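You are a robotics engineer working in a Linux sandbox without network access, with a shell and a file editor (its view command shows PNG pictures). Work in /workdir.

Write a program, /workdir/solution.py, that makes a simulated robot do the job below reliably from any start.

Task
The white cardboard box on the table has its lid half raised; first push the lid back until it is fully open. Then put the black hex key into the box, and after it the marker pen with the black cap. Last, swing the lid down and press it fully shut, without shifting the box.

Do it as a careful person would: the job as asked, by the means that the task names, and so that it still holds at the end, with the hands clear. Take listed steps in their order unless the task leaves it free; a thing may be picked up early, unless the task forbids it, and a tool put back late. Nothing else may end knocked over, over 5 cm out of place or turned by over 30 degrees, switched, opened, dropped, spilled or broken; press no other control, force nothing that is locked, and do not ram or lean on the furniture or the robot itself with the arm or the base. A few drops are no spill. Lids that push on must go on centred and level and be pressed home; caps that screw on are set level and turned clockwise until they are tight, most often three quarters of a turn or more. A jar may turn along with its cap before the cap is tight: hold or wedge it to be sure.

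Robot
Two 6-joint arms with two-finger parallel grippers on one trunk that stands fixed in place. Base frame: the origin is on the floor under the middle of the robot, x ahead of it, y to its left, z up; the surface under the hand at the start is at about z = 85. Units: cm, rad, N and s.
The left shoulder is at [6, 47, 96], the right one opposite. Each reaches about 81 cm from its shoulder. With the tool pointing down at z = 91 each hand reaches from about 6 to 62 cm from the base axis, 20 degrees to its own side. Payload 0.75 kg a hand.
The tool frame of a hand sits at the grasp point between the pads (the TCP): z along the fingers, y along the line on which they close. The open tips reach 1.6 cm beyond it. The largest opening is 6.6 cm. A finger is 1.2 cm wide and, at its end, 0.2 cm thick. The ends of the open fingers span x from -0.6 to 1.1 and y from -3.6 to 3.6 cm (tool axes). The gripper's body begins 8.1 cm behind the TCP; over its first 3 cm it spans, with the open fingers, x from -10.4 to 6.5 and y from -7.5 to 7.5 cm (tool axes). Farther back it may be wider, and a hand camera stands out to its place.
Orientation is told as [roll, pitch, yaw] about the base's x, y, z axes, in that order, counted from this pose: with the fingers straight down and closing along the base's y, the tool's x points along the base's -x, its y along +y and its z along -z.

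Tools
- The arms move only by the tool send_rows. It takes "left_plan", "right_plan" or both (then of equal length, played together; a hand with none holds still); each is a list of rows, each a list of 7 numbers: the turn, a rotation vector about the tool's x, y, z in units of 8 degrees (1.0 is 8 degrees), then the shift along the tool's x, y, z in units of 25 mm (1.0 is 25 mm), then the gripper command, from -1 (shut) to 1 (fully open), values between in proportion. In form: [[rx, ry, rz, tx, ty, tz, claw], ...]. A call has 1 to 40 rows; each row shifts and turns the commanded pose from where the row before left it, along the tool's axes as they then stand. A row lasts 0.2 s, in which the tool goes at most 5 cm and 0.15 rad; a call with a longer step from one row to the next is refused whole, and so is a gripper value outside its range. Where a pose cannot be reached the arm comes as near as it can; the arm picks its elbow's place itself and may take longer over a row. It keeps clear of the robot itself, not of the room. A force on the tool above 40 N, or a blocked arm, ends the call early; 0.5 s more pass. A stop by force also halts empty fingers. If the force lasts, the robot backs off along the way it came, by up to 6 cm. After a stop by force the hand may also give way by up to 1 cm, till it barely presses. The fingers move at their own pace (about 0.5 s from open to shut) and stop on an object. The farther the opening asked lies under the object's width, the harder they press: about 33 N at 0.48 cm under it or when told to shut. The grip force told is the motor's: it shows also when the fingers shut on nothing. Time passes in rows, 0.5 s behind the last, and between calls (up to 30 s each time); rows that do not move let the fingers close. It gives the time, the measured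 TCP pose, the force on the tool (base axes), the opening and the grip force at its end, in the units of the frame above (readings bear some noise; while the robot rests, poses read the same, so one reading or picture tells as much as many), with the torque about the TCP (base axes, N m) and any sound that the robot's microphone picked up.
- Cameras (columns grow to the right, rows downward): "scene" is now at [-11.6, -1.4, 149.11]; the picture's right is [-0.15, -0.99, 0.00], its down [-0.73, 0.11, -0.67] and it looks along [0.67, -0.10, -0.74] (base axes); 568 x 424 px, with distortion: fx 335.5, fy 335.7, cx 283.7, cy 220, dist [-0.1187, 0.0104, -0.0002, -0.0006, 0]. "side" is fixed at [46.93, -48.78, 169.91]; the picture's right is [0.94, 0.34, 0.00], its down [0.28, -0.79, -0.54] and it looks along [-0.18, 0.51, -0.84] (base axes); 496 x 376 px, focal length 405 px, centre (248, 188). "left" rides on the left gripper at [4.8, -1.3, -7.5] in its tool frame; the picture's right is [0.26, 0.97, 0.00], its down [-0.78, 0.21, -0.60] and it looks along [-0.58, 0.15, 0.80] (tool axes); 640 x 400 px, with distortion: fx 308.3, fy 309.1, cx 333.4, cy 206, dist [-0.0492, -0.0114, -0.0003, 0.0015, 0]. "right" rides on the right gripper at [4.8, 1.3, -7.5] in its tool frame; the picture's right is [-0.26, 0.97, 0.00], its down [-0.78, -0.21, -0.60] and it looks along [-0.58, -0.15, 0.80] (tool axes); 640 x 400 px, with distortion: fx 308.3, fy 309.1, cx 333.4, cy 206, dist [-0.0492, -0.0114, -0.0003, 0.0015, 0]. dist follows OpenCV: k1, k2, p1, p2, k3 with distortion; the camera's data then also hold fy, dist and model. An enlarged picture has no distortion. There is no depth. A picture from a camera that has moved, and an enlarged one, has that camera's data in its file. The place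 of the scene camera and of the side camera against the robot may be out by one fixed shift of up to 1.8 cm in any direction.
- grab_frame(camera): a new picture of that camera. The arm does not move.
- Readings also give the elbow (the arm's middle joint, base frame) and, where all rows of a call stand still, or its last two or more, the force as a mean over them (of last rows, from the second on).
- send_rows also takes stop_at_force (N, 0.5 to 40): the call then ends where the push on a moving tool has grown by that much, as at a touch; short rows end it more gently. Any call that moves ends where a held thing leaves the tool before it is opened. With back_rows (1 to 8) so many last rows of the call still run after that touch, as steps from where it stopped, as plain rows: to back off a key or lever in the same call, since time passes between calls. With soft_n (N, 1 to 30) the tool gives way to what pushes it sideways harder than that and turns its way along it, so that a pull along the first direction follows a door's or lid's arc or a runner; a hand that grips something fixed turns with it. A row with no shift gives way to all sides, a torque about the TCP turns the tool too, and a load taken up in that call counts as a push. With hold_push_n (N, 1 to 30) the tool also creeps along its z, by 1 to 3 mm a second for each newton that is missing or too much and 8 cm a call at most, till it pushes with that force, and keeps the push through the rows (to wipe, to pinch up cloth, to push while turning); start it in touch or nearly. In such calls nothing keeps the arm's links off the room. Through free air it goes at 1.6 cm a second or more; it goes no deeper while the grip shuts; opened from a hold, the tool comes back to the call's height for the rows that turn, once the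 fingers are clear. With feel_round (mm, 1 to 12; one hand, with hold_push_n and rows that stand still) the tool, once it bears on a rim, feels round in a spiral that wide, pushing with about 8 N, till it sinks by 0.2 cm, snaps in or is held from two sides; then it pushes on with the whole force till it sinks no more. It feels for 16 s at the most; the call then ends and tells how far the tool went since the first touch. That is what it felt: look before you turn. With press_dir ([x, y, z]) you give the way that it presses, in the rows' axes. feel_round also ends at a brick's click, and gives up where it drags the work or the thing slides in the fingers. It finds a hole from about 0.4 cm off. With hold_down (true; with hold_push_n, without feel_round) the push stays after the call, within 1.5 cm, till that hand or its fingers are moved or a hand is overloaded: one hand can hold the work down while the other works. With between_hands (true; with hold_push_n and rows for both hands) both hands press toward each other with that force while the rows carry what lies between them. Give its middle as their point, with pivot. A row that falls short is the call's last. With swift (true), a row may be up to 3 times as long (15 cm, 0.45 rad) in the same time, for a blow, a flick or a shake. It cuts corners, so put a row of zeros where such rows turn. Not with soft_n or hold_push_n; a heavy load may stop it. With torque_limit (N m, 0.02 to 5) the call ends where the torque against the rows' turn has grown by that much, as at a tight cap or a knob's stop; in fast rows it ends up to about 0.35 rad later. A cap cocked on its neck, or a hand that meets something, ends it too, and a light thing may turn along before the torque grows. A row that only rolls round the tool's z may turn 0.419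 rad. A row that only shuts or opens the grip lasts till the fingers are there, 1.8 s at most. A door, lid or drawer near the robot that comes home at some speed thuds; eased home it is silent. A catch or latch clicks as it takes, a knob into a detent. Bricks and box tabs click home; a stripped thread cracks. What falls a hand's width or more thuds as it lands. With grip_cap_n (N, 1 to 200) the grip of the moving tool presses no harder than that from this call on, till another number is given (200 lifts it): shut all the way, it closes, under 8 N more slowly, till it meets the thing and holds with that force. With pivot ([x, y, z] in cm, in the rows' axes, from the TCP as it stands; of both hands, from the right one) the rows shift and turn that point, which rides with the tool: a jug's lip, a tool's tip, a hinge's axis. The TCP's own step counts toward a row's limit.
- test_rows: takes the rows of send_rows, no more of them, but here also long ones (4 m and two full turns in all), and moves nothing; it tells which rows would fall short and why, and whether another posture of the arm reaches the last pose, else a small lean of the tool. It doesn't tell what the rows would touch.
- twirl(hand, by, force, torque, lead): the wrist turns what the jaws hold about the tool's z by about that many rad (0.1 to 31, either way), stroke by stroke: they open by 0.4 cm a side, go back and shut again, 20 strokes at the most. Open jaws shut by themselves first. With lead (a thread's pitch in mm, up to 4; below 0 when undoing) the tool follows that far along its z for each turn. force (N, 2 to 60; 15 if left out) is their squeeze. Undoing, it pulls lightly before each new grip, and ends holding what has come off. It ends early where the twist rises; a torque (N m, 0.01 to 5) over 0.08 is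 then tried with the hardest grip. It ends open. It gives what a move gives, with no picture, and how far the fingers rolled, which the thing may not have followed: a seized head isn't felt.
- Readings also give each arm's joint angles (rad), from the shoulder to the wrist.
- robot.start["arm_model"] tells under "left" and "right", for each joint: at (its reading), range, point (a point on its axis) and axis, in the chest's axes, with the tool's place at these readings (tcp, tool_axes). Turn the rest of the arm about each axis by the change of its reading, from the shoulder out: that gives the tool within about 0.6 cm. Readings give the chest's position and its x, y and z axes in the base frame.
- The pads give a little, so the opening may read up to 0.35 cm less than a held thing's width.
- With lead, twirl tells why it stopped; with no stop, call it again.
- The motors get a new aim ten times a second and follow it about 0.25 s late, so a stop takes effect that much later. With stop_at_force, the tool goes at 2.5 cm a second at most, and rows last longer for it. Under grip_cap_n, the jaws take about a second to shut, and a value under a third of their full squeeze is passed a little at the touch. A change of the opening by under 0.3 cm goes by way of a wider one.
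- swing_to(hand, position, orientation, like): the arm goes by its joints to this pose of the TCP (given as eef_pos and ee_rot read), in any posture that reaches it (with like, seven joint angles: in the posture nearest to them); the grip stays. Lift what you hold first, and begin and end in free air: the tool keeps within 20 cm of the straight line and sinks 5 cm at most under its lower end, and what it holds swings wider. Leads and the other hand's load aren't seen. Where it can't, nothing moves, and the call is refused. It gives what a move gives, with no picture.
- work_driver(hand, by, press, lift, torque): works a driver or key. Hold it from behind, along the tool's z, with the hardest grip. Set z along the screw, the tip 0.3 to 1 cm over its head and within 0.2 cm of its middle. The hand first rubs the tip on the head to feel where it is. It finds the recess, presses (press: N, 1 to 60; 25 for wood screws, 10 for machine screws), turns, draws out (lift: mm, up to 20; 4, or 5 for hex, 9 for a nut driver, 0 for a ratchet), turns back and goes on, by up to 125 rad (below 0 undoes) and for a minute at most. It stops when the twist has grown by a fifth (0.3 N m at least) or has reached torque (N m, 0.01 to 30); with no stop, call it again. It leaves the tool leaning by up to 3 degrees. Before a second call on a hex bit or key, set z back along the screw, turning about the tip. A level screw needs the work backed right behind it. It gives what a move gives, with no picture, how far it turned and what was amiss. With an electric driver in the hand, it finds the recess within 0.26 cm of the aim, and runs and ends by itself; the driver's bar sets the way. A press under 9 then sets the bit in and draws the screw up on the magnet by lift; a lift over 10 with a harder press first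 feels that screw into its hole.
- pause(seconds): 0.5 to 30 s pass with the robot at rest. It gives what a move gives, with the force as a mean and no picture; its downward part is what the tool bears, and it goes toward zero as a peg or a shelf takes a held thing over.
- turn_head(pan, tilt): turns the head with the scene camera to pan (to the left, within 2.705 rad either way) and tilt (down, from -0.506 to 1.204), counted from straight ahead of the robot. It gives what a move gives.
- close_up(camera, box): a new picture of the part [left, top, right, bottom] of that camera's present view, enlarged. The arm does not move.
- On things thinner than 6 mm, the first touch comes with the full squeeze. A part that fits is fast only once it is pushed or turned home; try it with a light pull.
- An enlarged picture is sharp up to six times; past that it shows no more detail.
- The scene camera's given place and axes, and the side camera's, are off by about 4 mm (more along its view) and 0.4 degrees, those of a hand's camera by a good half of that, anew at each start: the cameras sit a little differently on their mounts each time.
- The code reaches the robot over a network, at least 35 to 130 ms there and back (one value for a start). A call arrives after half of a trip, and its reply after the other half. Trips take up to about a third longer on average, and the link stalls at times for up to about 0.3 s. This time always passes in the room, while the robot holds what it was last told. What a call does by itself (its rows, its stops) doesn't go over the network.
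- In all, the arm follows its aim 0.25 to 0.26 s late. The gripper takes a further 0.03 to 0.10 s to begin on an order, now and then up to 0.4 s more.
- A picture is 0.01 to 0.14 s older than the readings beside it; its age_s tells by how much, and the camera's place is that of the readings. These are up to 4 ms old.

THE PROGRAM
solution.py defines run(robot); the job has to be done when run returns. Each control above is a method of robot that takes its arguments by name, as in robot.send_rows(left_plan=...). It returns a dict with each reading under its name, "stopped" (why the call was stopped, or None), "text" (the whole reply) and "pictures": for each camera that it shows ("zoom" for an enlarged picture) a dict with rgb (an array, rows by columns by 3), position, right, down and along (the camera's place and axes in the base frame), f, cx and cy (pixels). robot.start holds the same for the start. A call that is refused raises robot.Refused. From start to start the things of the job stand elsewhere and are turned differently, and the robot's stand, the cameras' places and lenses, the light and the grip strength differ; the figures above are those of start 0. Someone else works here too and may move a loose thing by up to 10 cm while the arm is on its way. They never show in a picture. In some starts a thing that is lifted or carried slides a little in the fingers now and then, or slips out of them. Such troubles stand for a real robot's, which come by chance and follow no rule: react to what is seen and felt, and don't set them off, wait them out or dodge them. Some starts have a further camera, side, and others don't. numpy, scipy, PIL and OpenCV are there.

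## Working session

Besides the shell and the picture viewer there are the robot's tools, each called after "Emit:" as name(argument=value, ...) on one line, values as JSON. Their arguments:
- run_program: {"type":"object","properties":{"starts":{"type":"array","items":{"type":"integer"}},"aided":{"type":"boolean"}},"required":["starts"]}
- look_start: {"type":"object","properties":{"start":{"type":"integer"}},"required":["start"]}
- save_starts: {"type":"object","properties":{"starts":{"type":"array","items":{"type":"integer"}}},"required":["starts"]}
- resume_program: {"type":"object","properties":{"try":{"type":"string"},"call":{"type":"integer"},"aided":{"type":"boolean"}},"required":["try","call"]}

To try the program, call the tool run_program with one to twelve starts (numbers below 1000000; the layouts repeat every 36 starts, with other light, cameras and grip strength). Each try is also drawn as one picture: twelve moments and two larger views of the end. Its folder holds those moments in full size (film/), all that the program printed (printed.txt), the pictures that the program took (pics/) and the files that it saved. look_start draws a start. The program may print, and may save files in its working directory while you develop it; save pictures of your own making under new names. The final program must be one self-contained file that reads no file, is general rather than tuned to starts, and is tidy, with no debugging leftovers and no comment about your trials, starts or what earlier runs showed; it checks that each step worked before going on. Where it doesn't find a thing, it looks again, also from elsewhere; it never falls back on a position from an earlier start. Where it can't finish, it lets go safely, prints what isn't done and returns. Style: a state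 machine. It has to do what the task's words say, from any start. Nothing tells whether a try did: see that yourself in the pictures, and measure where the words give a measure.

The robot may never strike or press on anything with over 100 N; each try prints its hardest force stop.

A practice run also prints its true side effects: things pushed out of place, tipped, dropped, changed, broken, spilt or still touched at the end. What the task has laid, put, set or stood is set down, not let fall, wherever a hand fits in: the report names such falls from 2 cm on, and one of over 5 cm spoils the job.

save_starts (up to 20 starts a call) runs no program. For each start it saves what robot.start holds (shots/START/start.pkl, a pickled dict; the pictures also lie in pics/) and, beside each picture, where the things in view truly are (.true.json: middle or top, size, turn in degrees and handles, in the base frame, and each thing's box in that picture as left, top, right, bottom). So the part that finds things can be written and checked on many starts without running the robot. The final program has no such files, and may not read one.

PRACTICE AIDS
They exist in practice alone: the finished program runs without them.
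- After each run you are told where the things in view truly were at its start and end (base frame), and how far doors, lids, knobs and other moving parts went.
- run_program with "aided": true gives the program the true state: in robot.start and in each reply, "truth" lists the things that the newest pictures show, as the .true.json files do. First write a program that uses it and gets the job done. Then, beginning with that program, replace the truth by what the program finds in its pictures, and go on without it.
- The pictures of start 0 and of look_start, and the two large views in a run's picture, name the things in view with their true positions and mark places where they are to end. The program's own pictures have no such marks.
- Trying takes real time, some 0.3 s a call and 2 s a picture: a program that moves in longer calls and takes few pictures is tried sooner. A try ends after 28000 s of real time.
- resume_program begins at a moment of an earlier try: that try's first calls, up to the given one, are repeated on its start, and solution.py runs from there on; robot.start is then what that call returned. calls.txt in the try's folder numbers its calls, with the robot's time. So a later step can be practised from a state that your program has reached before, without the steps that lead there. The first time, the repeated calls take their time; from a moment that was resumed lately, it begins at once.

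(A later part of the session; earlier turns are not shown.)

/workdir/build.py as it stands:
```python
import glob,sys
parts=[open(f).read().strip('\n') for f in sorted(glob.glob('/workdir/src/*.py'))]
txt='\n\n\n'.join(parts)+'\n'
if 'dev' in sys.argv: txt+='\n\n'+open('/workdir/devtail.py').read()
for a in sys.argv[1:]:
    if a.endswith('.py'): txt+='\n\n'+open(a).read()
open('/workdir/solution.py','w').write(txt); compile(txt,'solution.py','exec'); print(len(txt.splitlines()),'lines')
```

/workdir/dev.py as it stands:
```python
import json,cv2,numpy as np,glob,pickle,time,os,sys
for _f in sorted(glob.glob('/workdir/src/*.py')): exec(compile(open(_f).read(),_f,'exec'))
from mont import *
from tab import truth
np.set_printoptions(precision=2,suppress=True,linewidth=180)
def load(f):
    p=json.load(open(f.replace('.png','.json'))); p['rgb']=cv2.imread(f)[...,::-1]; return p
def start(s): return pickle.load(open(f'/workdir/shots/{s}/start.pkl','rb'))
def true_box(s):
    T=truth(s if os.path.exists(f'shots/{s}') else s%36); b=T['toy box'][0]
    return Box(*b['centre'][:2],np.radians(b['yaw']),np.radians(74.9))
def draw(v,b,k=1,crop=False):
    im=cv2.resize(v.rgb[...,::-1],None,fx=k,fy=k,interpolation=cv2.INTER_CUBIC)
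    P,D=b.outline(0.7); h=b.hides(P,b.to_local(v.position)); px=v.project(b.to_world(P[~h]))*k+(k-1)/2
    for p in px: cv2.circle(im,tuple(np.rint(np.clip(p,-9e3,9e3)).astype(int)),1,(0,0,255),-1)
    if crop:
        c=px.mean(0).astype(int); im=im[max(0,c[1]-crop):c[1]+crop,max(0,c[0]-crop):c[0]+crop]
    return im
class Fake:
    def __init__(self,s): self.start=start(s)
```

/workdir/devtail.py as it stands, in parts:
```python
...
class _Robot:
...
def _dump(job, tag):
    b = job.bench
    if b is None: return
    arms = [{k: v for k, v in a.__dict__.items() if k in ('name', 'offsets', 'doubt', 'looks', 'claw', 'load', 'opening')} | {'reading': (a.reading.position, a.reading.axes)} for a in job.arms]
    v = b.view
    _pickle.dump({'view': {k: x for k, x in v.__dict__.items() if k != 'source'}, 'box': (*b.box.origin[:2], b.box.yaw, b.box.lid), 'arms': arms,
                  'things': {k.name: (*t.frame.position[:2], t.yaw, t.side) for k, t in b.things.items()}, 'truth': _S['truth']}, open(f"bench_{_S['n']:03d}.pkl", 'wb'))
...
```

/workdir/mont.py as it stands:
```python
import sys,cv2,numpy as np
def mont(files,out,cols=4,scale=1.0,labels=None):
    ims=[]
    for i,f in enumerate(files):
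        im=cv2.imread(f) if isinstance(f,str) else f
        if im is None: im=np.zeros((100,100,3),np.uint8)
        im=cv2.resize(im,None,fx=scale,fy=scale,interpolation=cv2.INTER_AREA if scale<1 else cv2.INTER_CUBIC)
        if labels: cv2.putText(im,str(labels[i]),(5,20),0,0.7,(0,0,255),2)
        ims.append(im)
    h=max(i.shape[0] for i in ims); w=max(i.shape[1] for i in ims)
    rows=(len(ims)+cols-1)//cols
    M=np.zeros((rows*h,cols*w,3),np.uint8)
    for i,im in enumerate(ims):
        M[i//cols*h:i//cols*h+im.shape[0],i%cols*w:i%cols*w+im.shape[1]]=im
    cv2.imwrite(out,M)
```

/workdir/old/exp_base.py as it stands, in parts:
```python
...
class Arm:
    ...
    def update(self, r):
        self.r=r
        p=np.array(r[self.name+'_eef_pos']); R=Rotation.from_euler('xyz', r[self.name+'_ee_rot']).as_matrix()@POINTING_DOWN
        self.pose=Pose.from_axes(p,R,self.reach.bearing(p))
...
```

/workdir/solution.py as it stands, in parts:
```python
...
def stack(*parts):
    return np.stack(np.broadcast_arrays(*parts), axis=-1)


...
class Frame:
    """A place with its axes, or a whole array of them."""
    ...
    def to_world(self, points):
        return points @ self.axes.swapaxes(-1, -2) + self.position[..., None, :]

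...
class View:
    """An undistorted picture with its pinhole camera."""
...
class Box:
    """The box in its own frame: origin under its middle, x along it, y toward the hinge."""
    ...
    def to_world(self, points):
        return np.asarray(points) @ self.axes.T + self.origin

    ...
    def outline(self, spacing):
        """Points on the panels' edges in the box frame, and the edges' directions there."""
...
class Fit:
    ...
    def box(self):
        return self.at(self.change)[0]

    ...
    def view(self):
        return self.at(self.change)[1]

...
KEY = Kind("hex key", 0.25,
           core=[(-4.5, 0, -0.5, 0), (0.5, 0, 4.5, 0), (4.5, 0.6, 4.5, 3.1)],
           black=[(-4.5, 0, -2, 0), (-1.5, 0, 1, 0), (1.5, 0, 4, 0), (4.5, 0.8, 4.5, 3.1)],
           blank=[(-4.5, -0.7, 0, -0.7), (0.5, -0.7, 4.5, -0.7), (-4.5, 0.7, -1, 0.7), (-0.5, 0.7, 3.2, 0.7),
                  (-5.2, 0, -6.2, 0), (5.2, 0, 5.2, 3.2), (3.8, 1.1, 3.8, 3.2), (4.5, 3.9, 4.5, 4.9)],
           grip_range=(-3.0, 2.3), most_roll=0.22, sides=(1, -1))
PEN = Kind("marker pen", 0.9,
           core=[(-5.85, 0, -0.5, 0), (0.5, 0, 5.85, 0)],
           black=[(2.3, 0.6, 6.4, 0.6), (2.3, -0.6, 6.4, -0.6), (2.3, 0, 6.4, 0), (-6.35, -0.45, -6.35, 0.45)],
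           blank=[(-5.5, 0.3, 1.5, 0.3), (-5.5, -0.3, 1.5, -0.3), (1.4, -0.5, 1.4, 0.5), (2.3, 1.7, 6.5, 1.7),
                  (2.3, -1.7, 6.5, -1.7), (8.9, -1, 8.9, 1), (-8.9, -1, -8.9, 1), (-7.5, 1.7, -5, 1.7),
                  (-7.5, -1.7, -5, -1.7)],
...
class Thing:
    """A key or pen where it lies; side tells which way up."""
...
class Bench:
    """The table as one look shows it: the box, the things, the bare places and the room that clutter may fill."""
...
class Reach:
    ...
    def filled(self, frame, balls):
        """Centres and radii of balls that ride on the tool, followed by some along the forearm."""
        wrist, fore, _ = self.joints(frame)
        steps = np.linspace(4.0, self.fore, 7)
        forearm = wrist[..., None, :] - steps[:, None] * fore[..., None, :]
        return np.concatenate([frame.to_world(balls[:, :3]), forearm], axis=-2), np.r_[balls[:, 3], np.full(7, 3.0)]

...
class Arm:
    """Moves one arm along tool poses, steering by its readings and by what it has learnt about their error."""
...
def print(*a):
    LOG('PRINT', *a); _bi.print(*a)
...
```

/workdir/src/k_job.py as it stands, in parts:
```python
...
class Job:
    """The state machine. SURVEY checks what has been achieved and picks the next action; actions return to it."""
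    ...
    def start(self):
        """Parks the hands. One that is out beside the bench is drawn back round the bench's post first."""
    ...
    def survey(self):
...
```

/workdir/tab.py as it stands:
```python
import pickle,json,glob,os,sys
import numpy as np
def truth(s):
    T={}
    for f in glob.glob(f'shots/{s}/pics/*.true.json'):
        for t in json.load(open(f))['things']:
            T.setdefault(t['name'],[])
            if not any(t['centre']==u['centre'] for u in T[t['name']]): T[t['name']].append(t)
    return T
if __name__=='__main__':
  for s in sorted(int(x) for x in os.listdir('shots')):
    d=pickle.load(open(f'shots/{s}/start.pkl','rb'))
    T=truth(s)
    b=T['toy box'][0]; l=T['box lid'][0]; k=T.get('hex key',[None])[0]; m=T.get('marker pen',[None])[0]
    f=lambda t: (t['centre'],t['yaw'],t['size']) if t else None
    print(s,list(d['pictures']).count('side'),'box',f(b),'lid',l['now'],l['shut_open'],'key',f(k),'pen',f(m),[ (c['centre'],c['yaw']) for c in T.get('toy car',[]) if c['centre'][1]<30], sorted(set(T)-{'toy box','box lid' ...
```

```bash
cd /workdir && cat > mv.sh <<'E'
#!/bin/bash
awk -v a=$2 -v b=$3 '($1+0>=a && $1+0<=b) || (/^   / && p) {p=1; print; next} {p=0}' runs/$1/moves.txt | sed -e 's/send_rows //; s/stop=None//; s/{} //; s/, /,/g' | cut -c1-${4:-210}
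E
chmod +x mv.sh; ./mv.sh 012_start0 343 368 150; echo; ./mv.sh 012_start0 388 400 170; echo; ./mv.sh 012_start2 380 396 230; echo;  ./mv.sh 012_start2 168 176 230
```

```text
343 463.7 left rows=2 p=[56.6,15.76,102.02] r=[-0.927,-0.698,-0.522] F=[-23.5,7.4,-2.2] o=6.58 g=0.0  lid=150.0 box=[44.1,7.5,89.3] key=[45.1,9.1,85.6
344 464.7 left rows=2 p=[57.99,14.83,99.85] r=[-0.92,-0.728,-0.515] F=[-25.0,7.8,-1.4] o=6.58 g=0.0  lid=150.0 box=[44.1,7.5,89.3] key=[45.1,9.1,85.6]
345 464.7 grab_frame right rows=0 {'camera': 'scene'} p=None r=None F=None o=None g=None  lid=150.0 box=[44.1,7.5,89.3] key=[45.1,9.1,85.6] pen=[45.0,
346 467.5 left rows=3 p=[57.86,13.43,99.01] r=[-0.927,-0.728,-0.513] F=[-25.4,8.4,-1.5] o=6.58 g=0.0  lid=150.0 box=[44.1,7.5,89.3] key=[45.1,9.1,85.6
347 468.5 left rows=2 p=[57.79,12.36,98.65] r=[-0.925,-0.731,-0.515] F=[-26.9,10.4,-0.9] o=6.58 g=0.0  lid=150.0 box=[44.1,7.5,89.3] key=[45.1,9.1,85.
348 469.4 left rows=2 p=[57.69,11.34,98.08] r=[-0.925,-0.728,-0.51] F=[-26.4,10.4,-0.4] o=6.58 g=0.0  lid=150.0 box=[44.1,7.5,89.3] key=[45.1,9.1,85.6
349 470.7 left rows=3 p=[57.51,11.37,97.54] r=[-0.93,-0.711,-0.504] F=[24.6,-7.7,0.6] o=6.58 g=0.0  lid=150.0 box=[44.1,7.5,89.3] key=[45.1,9.1,85.6] 
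350 472.5 left rows=6 p=[56.8,11.56,99.49] r=[-0.932,-0.711,-0.506] F=[24.9,-9.3,-2.4] o=6.58 g=0.0  lid=150.0 box=[44.1,7.5,89.3] key=[45.1,9.1,85.6]
351 473.9 left rows=4 p=[56.17,11.93,101.48] r=[-0.907,-0.729,-0.522] F=[29.3,-9.5,-0.8] o=6.58 g=0.3  lid=138.7 box=[44.1,7.5,89.3] key=[45.1,9.1,85.
352 475.1 left rows=3 p=[55.53,12.04,102.27] r=[-0.911,-0.736,-0.522] F=[27.1,-9.6,1.3] o=6.58 g=0.1  lid=132.0 box=[44.1,7.5,89.3] key=[45.1,9.1,85.6
353 476.3 left rows=3 p=[54.98,12.22,103.21] r=[-0.904,-0.734,-0.524] F=[27.5,-9.5,0.0] o=6.58 g=0.2  lid=124.5 box=[44.1,7.5,89.3] key=[45.1,9.1,85.6
354 477.5 left rows=3 p=[53.93,12.51,103.88] r=[-0.895,-0.731,-0.529] F=[26.6,-7.7,0.9] o=6.58 g=0.0  lid=115.2 box=[44.1,7.5,89.3] key=[45.1,9.1,85.6
355 478.8 left rows=3 p=[53.07,12.86,104.46] r=[-0.888,-0.735,-0.532] F=[26.7,-7.7,2.2] o=6.58 g=0.0  lid=107.7 box=[44.1,7.5,89.3] key=[45.1,9.1,85.6
356 480.0 left rows=3 p=[52.14,13.19,105.03] r=[-0.881,-0.738,-0.535] F=[25.4,-7.0,2.6] o=6.58 g=0.1  lid=100.3 box=[44.1,7.5,89.3] key=[45.1,9.1,85.6
357 481.2 left rows=3 p=[51.03,13.57,105.45] r=[-0.875,-0.743,-0.543] F=[22.7,-6.8,1.7] o=6.58 g=0.1  lid=92.6 box=[44.1,7.5,89.3] key=[45.1,9.1,85.6]
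358 482.4 left rows=3 p=[49.87,13.93,105.63] r=[-0.869,-0.748,-0.548] F=[23.0,-7.0,1.0] o=6.58 g=0.1  lid=85.0 box=[44.1,7.5,89.3] key=[45.1,9.1,85.6]
359 483.6 left rows=3 p=[48.67,14.3,105.79] r=[-0.867,-0.749,-0.543] F=[21.4,-6.7,1.8] o=6.58 g=0.1  lid=77.5 box=[44.1,7.5,89.3] key=[45.1,9.1,85.6] 
360 484.8 left rows=3 p=[47.49,14.64,105.66] r=[-0.854,-0.747,-0.55] F=[19.0,-5.3,1.0] o=6.58 g=0.1  lid=70.0 box=[44.1,7.5,89.3] key=[45.1,9.1,85.6] 
361 485.8 left rows=2 p=[46.62,14.93,105.41] r=[-0.843,-0.745,-0.557] F=[19.7,-5.9,1.2] o=6.58 g=0.1  lid=63.5 box=[44.1,7.5,89.3] key=[45.1,9.1,85.6]
362 487.0 left rows=3 p=[47.32,14.6,107.42] r=[-0.841,-0.777,-0.562] F=[-18.2,4.8,-4.8] o=6.58 g=0.0  lid=5.4 box=[44.1,7.5,89.3] key=[45.1,9.1,85.6] 
363 488.4 left rows=4 p=[48.25,15.9,106.41] r=[-0.86,-0.743,-0.546] F=[-8.5,1.0,-4.8] o=6.58 g=0.0  lid=5.4 box=[44.1,7.5,89.3] key=[45.1,9.1,85.6] pe
364 489.6 left rows=3 p=[48.34,17.04,106.22] r=[-0.857,-0.719,-0.548] F=[-0.5,-2.1,-7.6] o=6.58 g=0.0  lid=5.4 box=[44.1,7.5,89.3] key=[45.1,9.1,85.6]
365 491.0 left rows=4 p=[48.2,18.11,107.95] r=[-0.852,-0.747,-0.558] F=[-1.1,-0.7,-8.7] o=6.58 g=0.1  lid=5.4 box=[44.1,7.5,89.3] key=[45.1,9.1,85.6] 
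366 492.4 left rows=3 p=[45.11,20.23,110.38] r=[-0.839,-0.75,-0.576] F=[17.9,-6.6,2.7] o=6.58 g=0.1  lid=5.4 box=[44.1,7.5,89.3] key=[45.1,9.1,85.6] p
367 493.7 left rows=3 p=[41.83,22.53,111.65] r=[-0.845,-0.712,-0.581] F=[17.1,-5.3,1.8] o=6.58 g=0.0  lid=5.4 box=[44.1,7.5,89.3] key=[45.1,9.1,85.6] 
368 494.9 left rows=3 p=[38.4,24.79,113.23] r=[-0.846,-0.698,-0.586] F=[15.3,-3.6,3.4] o=6.58 g=0.1  lid=5.4 box=[44.1,7.5,89.3] key=[45.1,9.1,85.6] p

388 519.6 left rows=1 p=[40.54,9.02,102.71] r=[-0.175,0.121,1.166] F=[-15.9,16.7,-9.2] o=0.0 g=23.1  lid=5.4 box=[44.1,7.5,89.3] key=[45.1,9.1,85.6] pen=[45.0,7.2,86.6]
389 519.6 grab_frame right rows=0 {'camera': 'scene'} p=None r=None F=None o=None g=None  lid=5.4 box=[44.1,7.5,89.3] key=[45.1,9.1,85.6] pen=[45.0,7.2,86.6]
390 521.9 left rows=3 p=[41.05,8.55,101.55] r=[-0.183,0.121,1.168] F=[3.2,-2.5,7.3] o=0.0 g=23.1  lid=5.4 box=[44.1,7.5,89.3] key=[45.1,9.1,85.6] pen=[45.0,7.2,86.6]
391 523.1 left rows=3 p=[40.8,8.37,99.8] r=[-0.182,0.121,1.169] F=[5.4,-4.6,7.6] o=0.0 g=23.2  lid=5.4 box=[44.1,7.5,89.3] key=[45.1,9.1,85.6] pen=[45.0,7.2,86.6]
392 524.1 left rows=2 p=[40.79,8.23,98.95] r=[-0.178,0.122,1.162] F=[1.7,-3.4,7.2] o=0.0 g=23.5  lid=5.4 box=[44.1,7.5,89.3] key=[45.1,9.1,85.6] pen=[45.0,7.2,86.6]
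393 525.4 left rows=3 p=[40.72,8.32,97.7] r=[-0.167,0.119,1.164] F=[3.4,-1.5,6.7] o=0.0 g=23.4  lid=5.4 box=[44.1,7.5,89.3] key=[45.1,9.1,85.6] pen=[45.0,7.2,86.6]
394 526.5 left rows=3 p=[40.57,8.22,96.54] r=[-0.169,0.115,1.164] F=[-0.9,1.3,3.2] o=0.0 g=22.7  lid=5.4 box=[44.1,7.5,89.3] key=[45.1,9.1,85.6] pen=[45.0,7.2,86.6]
395 527.7 left rows=2 p=[40.19,8.4,95.69] r=[-0.131,0.108,1.168] F=[-14.4,15.7,-3.7] o=0.0 g=23.1  lid=1.1 box=[44.0,7.5,89.3] key=[44.9,9.1,85.6] pen=[44.9,7.3,86.6]
396 528.7 left rows=2 p=[40.33,8.25,95.49] r=[-0.124,0.108,1.175] F=[-14.4,15.9,-0.8] o=0.0 g=23.8  lid=-0.0 box=[44.1,7.4,89.3] key=[45.0,9.0,85.6] pen=[44.9,7.2,86.6]
      heard: thud
397 531.7 left rows=12 {'hold_push_n': 5.0} p=[40.58,7.99,95.44] r=[-0.139,0.119,1.174] F=[8.5,-8.4,19.0] o=0.0 g=22.3  lid=-0.0 box=[44.3,7.2,89.3] key=[45.2,8.8,85.6] p
398 532.9 left rows=3 p=[40.22,8.46,95.5] r=[-0.105,0.096,1.171] F=[-13.9,14.6,-4.7] o=0.0 g=23.5  lid=-0.0 box=[44.0,7.6,89.3] key=[44.9,9.1,85.6] pen=[44.8,7.3,86.6]
399 534.6 left rows=5 p=[40.28,8.52,97.18] r=[-0.092,0.089,1.173] F=[-8.4,6.9,-7.5] o=0.0 g=23.3  lid=-0.0 box=[44.0,7.6,89.3] key=[44.9,9.1,85.6] pen=[44.8,7.3,86.6]
400 536.0 left rows=4 p=[40.35,8.59,98.86] r=[-0.105,0.096,1.172] F=[-1.0,0.4,-9.5] o=0.0 g=22.8  lid=-0.0 box=[44.0,7.6,89.3] key=[44.9,9.1,85.6] pen=[44.8,7.3,86.6]

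380 509.2 left rows=3 p=[52.53,19.09,96.62] r=[-0.196,-0.119,0.436] F=[-1.9,0.2,3.5] o=1.54 g=33.3  lid=150.0 box=[52.1,17.8,89.3] key=[50.4,16.0,85.6] pen=[52.0,18.6,95.6]
381 510.6 left rows=4 p=[52.43,18.96,94.8] r=[-0.176,-0.105,0.438] F=[1.6,0.5,6.0] o=1.54 g=32.5  lid=150.0 box=[52.1,17.8,89.3] key=[50.4,16.0,85.6] pen=[51.9,18.5,93.7]
382 511.8 left rows=3 p=[52.44,18.96,93.29] r=[-0.161,-0.096,0.433] F=[3.2,-2.6,6.7] o=1.54 g=33.3  lid=150.0 box=[52.1,17.8,89.3] key=[50.4,16.0,85.6] pen=[51.9,18.5,92.2]
383 512.9 left rows=3 p=[52.42,18.94,91.54] r=[-0.136,-0.078,0.431] F=[-5.9,3.7,2.0] o=1.54 g=33.3  lid=150.0 box=[52.1,17.8,89.3] key=[50.4,16.0,85.6] pen=[51.8,18.5,90.5]
384 514.1 left rows=3 p=[52.59,18.77,89.9] r=[-0.126,-0.07,0.431] F=[-17.3,9.9,-1.8] o=1.54 g=33.1  lid=150.0 box=[52.1,17.8,89.3] key=[50.4,16.0,85.6] pen=[52.0,18.3,88.9]
385 515.4 left rows=4 p=[52.95,18.58,87.76] r=[-0.108,-0.058,0.436] F=[-16.8,11.0,2.8] o=1.54 g=33.1  lid=150.0 box=[52.1,17.8,89.3] key=[50.4,16.0,85.6] pen=[52.3,18.2,86.8]
386 516.2 left rows=1 p=[52.98,18.56,87.73] r=[-0.109,-0.058,0.434] F=[-16.1,8.2,6.5] o=1.54 g=32.8  lid=150.0 box=[52.1,17.8,89.3] key=[50.4,16.0,85.6] pen=[52.3,18.1,86.7]
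387 516.9 left rows=1 p=[53.0,18.54,87.72] r=[-0.11,-0.059,0.434] F=[-6.5,4.3,12.3] o=1.54 g=32.5  lid=150.0 box=[52.1,17.8,89.3] key=[50.4,16.0,85.6] pen=[52.4,18.1,86.7]
388 517.7 left rows=1 p=[53.05,18.52,87.67] r=[-0.112,-0.061,0.431] F=[6.9,-6.6,19.0] o=1.54 g=32.7  lid=150.0 box=[52.1,17.8,89.3] key=[50.4,16.0,85.6] pen=[52.4,18.1,86.7]
389 519.2 left rows=4 p=[53.06,18.61,87.2] r=[-0.106,-0.056,0.433] F=[8.4,-6.3,17.3] o=2.54 g=0.1  lid=150.0 box=[52.2,17.7,89.3] key=[50.4,16.1,85.6] pen=[52.5,17.7,86.5]
390 520.4 left rows=3 p=[52.93,18.75,87.22] r=[-0.1,-0.056,0.431] F=[18.8,-12.1,7.1] o=2.49 g=0.0  lid=150.0 box=[52.1,17.8,89.3] key=[50.3,16.3,85.6] pen=[52.4,17.9,86.4]
391 522.0 left rows=5 p=[52.15,19.28,88.33] r=[-0.084,-0.047,0.436] F=[19.3,-11.1,-1.7] o=2.54 g=0.1  lid=150.0 box=[51.6,18.2,89.3] key=[49.7,16.7,85.6] pen=[51.8,18.5,86.4]
392 523.8 left rows=6 p=[52.51,19.09,91.56] r=[-0.136,-0.087,0.443] F=[4.3,-1.8,-6.0] o=2.54 g=0.0  lid=150.0 box=[51.6,18.2,89.3] key=[49.7,16.7,85.6] pen=[51.8,18.5,86.4]
393 525.0 left rows=3 p=[52.38,19.02,93.04] r=[-0.154,-0.093,0.44] F=[-0.9,0.3,-7.8] o=2.54 g=0.2  lid=150.0 box=[51.6,18.2,89.3] key=[49.7,16.7,85.6] pen=[51.8,18.5,86.4]
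394 526.1 left rows=3 p=[52.35,18.93,94.9] r=[-0.174,-0.107,0.438] F=[-0.5,0.9,-8.9] o=2.54 g=0.1  lid=150.0 box=[51.6,18.2,89.3] key=[49.7,16.7,85.6] pen=[51.8,18.5,86.4]
395 527.3 left rows=3 p=[52.28,19.02,96.35] r=[-0.19,-0.119,0.438] F=[5.1,-3.3,-5.0] o=2.54 g=0.0  lid=150.0 box=[51.6,18.2,89.3] key=[49.7,16.7,85.6] pen=[51.8,18.5,86.4]
396 528.4 left rows=3 p=[52.09,19.05,97.75] r=[-0.206,-0.124,0.44] F=[0.5,-1.7,-7.8] o=2.54 g=0.1  lid=150.0 box=[51.6,18.2,89.3] key=[49.7,16.7,85.6] pen=[51.8,18.5,86.4]

168 213.5 grab_frame right rows=0 {'camera': 'scene'} p=None r=None F=None o=None g=None  lid=150.0 box=[52.1,17.8,89.3] key=[49.6,17.0,96.4] pen=[57.1,-23.0,85.9]
169 216.8 left rows=3 p=[50.68,19.07,97.18] r=[-0.169,0.064,0.447] F=[-10.0,5.3,0.1] o=0.41 g=33.3  lid=150.0 box=[52.1,17.8,89.3] key=[50.1,16.8,94.8] pen=[57.1,-23.0,85.9]
170 218.1 left rows=4 p=[50.79,18.98,95.51] r=[-0.162,0.068,0.448] F=[-4.7,2.5,2.3] o=0.41 g=33.1  lid=150.0 box=[52.1,17.8,89.3] key=[50.2,16.7,93.1] pen=[57.1,-23.0,85.9]
171 219.5 left rows=4 p=[50.65,18.82,93.86] r=[-0.154,0.075,0.452] F=[4.4,-1.7,6.8] o=0.41 g=33.2  lid=150.0 box=[52.1,17.8,89.3] key=[50.1,16.6,91.5] pen=[57.1,-23.0,85.9]
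172 220.8 left rows=4 p=[50.78,18.73,91.87] r=[-0.134,0.087,0.455] F=[-0.4,2.0,4.2] o=0.41 g=32.7  lid=150.0 box=[52.1,17.8,89.3] key=[50.1,16.6,89.4] pen=[57.1,-23.0,85.9]
173 222.0 left rows=3 p=[50.94,18.67,90.46] r=[-0.134,0.085,0.455] F=[3.4,-1.8,5.8] o=0.41 g=32.6  lid=150.0 box=[52.1,17.8,89.3] key=[50.3,16.5,88.0] pen=[57.1,-23.0,85.9]
174 223.8 left rows=4 p=[50.96,18.69,87.2] r=[-0.096,0.11,0.456] F=[3.5,-1.3,0.2] o=0.0 g=25.5 stop=stopped in row 4 (left hand): the held thing left the tool; the commanded pose is now the measured one lid=150.0 box=[52.1,17.8,89
      stopped in row 4 (left hand): the held thing left the tool; the commanded pose is now the measured one
175 225.1 left rows=3 p=[50.79,18.77,90.07] r=[-0.093,0.115,0.46] F=[-0.8,1.1,-7.9] o=0.0 g=26.1  lid=150.0 box=[52.1,17.8,89.3] key=[50.4,16.0,85.6] pen=[57.1,-23.0,85.9]
176 226.5 left rows=4 p=[51.19,18.61,96.08] r=[-0.134,0.08,0.454] F=[-0.8,1.6,-7.5] o=0.0 g=26.0  lid=150.0 box=[52.1,17.8,89.3] key=[50.4,16.0,85.6] pen=[57.1,-23.0,85.9]
```

```bash
cd /workdir && ls runs/012_start0/pics | grep png | tr '\n' ' '; ls runs/012_start2/pics | grep png | tr '\n' ' '
```

```text
000_left.png 000_right.png 000_scene.png 000_side.png 009_scene.png 010_zoom.png 011_zoom.png 012_zoom.png 021_scene.png 022_left.png 033_scene.png 034_left.png 040_scene.png 077_scene.png 078_zoom.png 079_zoom.png 080_zoom.png 092_scene.png 093_right.png 101_right.png 108_right.png 121_right.png 128_scene.png 129_right.png 150_scene.png 151_zoom.png 152_zoom.png 153_zoom.png 162_scene.png 163_left.png 169_left.png 181_left.png 193_left.png 200_scene.png 224_left.png 230_scene.png 231_zoom.png 232_zoom.png 240_right.png 246_right.png 258_right.png 265_scene.png 266_right.png 286_scene.png 287_zoom.png 288_zoom.png 295_scene.png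 296_left.png 306_left.png 313_left.png 325_left.png 337_scene.png 357_left.png 364_scene.png 365_zoom.png 371_scene.png 372_left.png 380_scene.png 411_scene.png 412_zoom.png 419_scene.png 420_left.png 425_scene.png 443_scene.png 444_zoom.png 000_left.png 000_right.png 000_scene.png 000_side.png 011_scene.png 012_zoom.png 013_zoom.png 014_zoom.png 021_scene.png 022_left.png 027_scene.png 028_left.png 036_scene.png 070_scene.png 071_zoom.png 072_zoom.png 073_zoom.png 083_scene.png 084_right.png 092_right.png 099_right.png 112_right.png 122_scene.png 124_right.png 146_scene.png 147_zoom.png 148_zoom.png 149_zoom.png 157_scene.png 158_left.png 165_left.png 171_left.png 184_left.png 193_scene.png 208_scene.png 209_zoom.png 210_zoom.png 211_zoom.png 212_zoom.png 213_zoom.png 221_left.png 227_scene.png 228_zoom.png 229_zoom.png 230_scene.png 231_zoom.png 232_zoom.png 241_right.png 247_right.png 259_right.png 273_scene.png 275_right.png 296_scene.png 297_zoom.png 298_zoom.png 299_scene.png 300_zoom.png 301_zoom.png 309_right.png 316_right.png 327_right.png 334_scene.png 337_right.png 362_scene.png 363_zoom.png 364_zoom.png 365_scene.png 366_zoom.png 367_zoom.png 373_scene.png 374_left.png 382_left.png 388_left.png 400_left.png 414_scene.png 439_left.png 445_scene.png 446_zoom.png 455_scene.png 456_right.png 464_scene.png 494_scene.png 495_zoom.png 501_scene.png 502_left.png 507_scene.png 527_scene.png 528_zoom.png 
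```

```bash
cd /workdir && python - <<'E'
from mont import *
a='runs/012_start0/pics/'; b='runs/012_start2/pics/'
mont([a+'101_right.png',a+'108_right.png',a+'121_right.png',a+'240_right.png',a+'246_right.png',a+'258_right.png',b+'165_left.png',b+'171_left.png',b+'184_left.png',b+'382_left.png',b+'388_left.png',b+'400_left.png'],'v/a.png',3,0.72)
E
```

```text
(no output)
```

View /workdir/v/a.png

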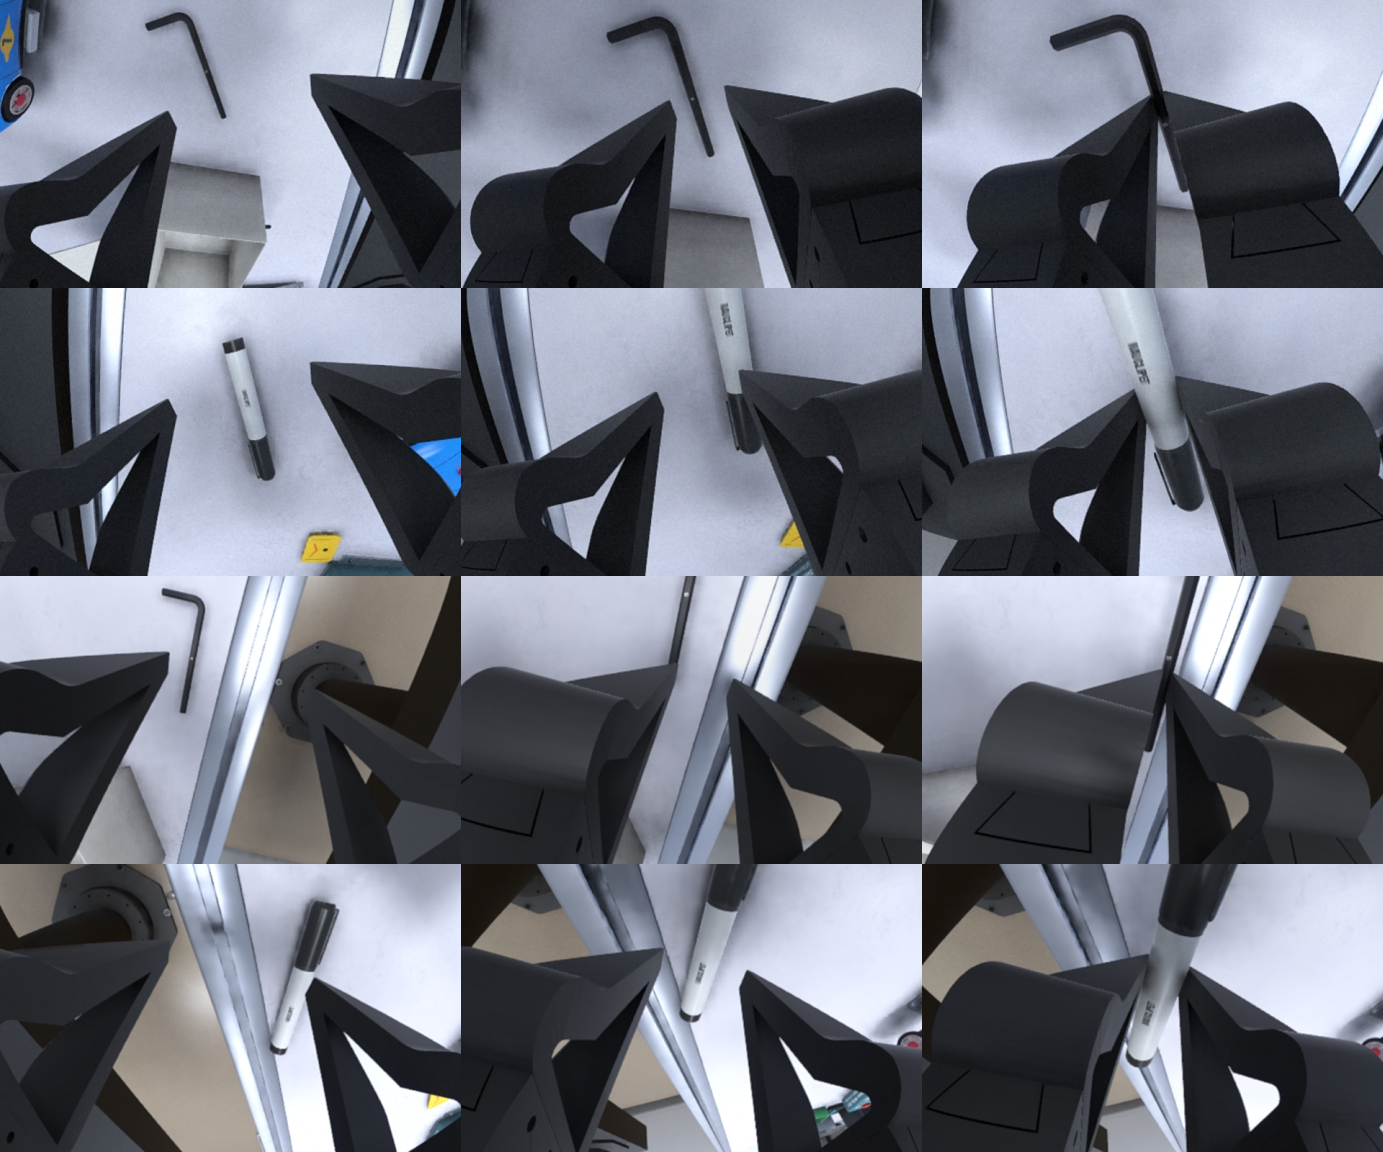

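```bash
cd /workdir; for r in 011_start16 012_start0 012_start2; do stat -c '%y %n' runs/$r/solution.py runs/$r/log.txt runs/$r/film.png runs/$r/pics/000_left.png runs/$r/bench_0[01]*.pkl| cut -c12-19,36-; done; python - <<'E'
from tab import truth
print({tuple(truth(s)['toy box'][0]['size']) for s in range(36)}, truth(0)['toy box'][0], truth(0)['box lid'][0])
E
cat >> dev.py <<'E'
def load_bench(f,s=None):
    """bench and arms as a run saved them"""
    d=pickle.load(open(f,'rb')); s=int(f.split('start')[1].split('/')[0]) if s is None else s
    v=View.__new__(View); v.__dict__.update(d['view']); box=Box(*d['box'])
    things={k:Thing(k,*d['things'][k.name]) for k in (KEY,PEN) if k.name in d['things']}
    r=Fake(s%36); arms=[Arm(r,h) for h in ('left','right')]
    for a,e in zip(arms,d['arms']):
        a.__dict__.update({k:x for k,x in e.items() if k!='reading'}); a.reading=Frame(*e['reading']); a.reach.shoulder=a.mount+a.offsets[6:9]
    return Bench(v,box,things),arms
def top_view(b,k=5):
    h=b.filled.sum(2); im=np.zeros(h.shape+(3,),np.uint8); im[b.bare]=(200,200,200); im[b.behind_box]=(120,160,120)
    im[h>0]=np.stack([0*h,255-h*18,255+0*h],-1)[h>0]
    im=cv2.resize(im[::-1,::-1],None,fx=k,fy=k,interpolation=cv2.INTER_NEAREST)
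    px=lambda p:(int((b.CELLS[1]-.5-(p[1]-b.CORNER[1]))*k),int((b.CELLS[0]-.5-(p[0]-b.CORNER[0]))*k))
    for p in b.box.to_world(b.box.outline(0.7)[0]): cv2.circle(im,px(p),1,(255,0,0),-1)
    for t in b.things.values():
        for p in t.points: cv2.circle(im,px(p),2,(0,0,0),-1)
    return im
E
python - <<'E'
from dev import *
ims=[]
for f in ['runs/012_start2/bench_202.pkl','runs/012_start0/bench_068.pkl']:
    f=sorted(glob.glob(f[:-7]+'*.pkl'),key=lambda g:abs(int(g[-7:-4])-int(f[-7:-4])))[0]
    b,arms=load_bench(f); ims+=[b.view.rgb[...,::-1].copy(),top_view(b,4)]; print(b.front)
mont(ims,'v/a.png',2)
E
```

```text
22:32:06 runs/011_start16/solution.py
22:43:16 runs/011_start16/log.txt
00:00:00 runs/011_start16/film.png
00:00:00 runs/011_start16/pics/000_left.png
22:32:39 runs/011_start16/bench_012.pkl
23:04:02 runs/012_start0/solution.py
23:19:07 runs/012_start0/log.txt
00:00:00 runs/012_start0/film.png
00:00:00 runs/012_start0/pics/000_left.png
23:04:32 runs/012_start0/bench_011.pkl
23:04:02 runs/012_start2/solution.py
23:22:24 runs/012_start2/log.txt
00:00:00 runs/012_start2/film.png
00:00:00 runs/012_start2/pics/000_left.png
23:04:33 runs/012_start2/bench_012.pkl
{(19.5, 11.2, 8.6)} {'name': 'toy box', 'centre': [43.9, 7.6, 89.3], 'size': [19.5, 11.2, 8.6], 'yaw': -108.0, 'tilt': 0, 'foot_top_z': [85.0, 93.6], 'box': [271, 128, 359, 224]} {'name': 'box lid', 'centre': [47.6, 6.4, 99.7], 'handles': [[46.5, 6.7, 104.4]], 'moves': 'turns', 'axis': [0.31, 0.95, 0.0], 'pivot': [49.2, 5.8, 93.7], 'now': 74.9, 'shut_open': [0.0, 150.0], 'box': [305, 112, 359, 205]}
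41
25
```

View /workdir/v/a.png

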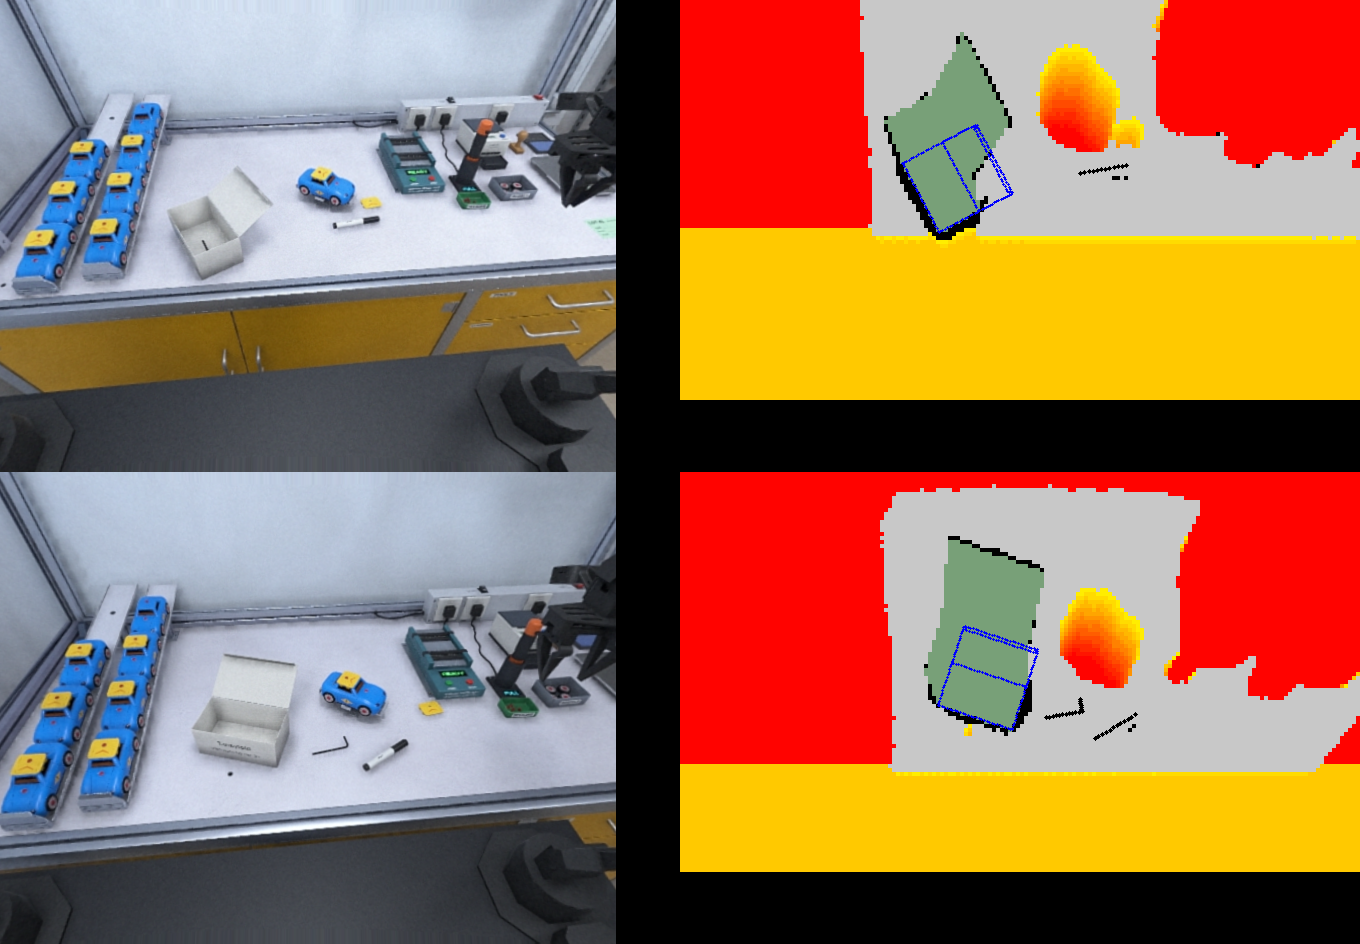

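```bash
cd /workdir && cat > probe.py <<'E'
def run(robot):
    j = Job(_Robot(robot)); j.start(); j.next_action = lambda: _dump(j, ''); j.survey()
E
python build.py dev probe.py
```

```text
1775 lines
```

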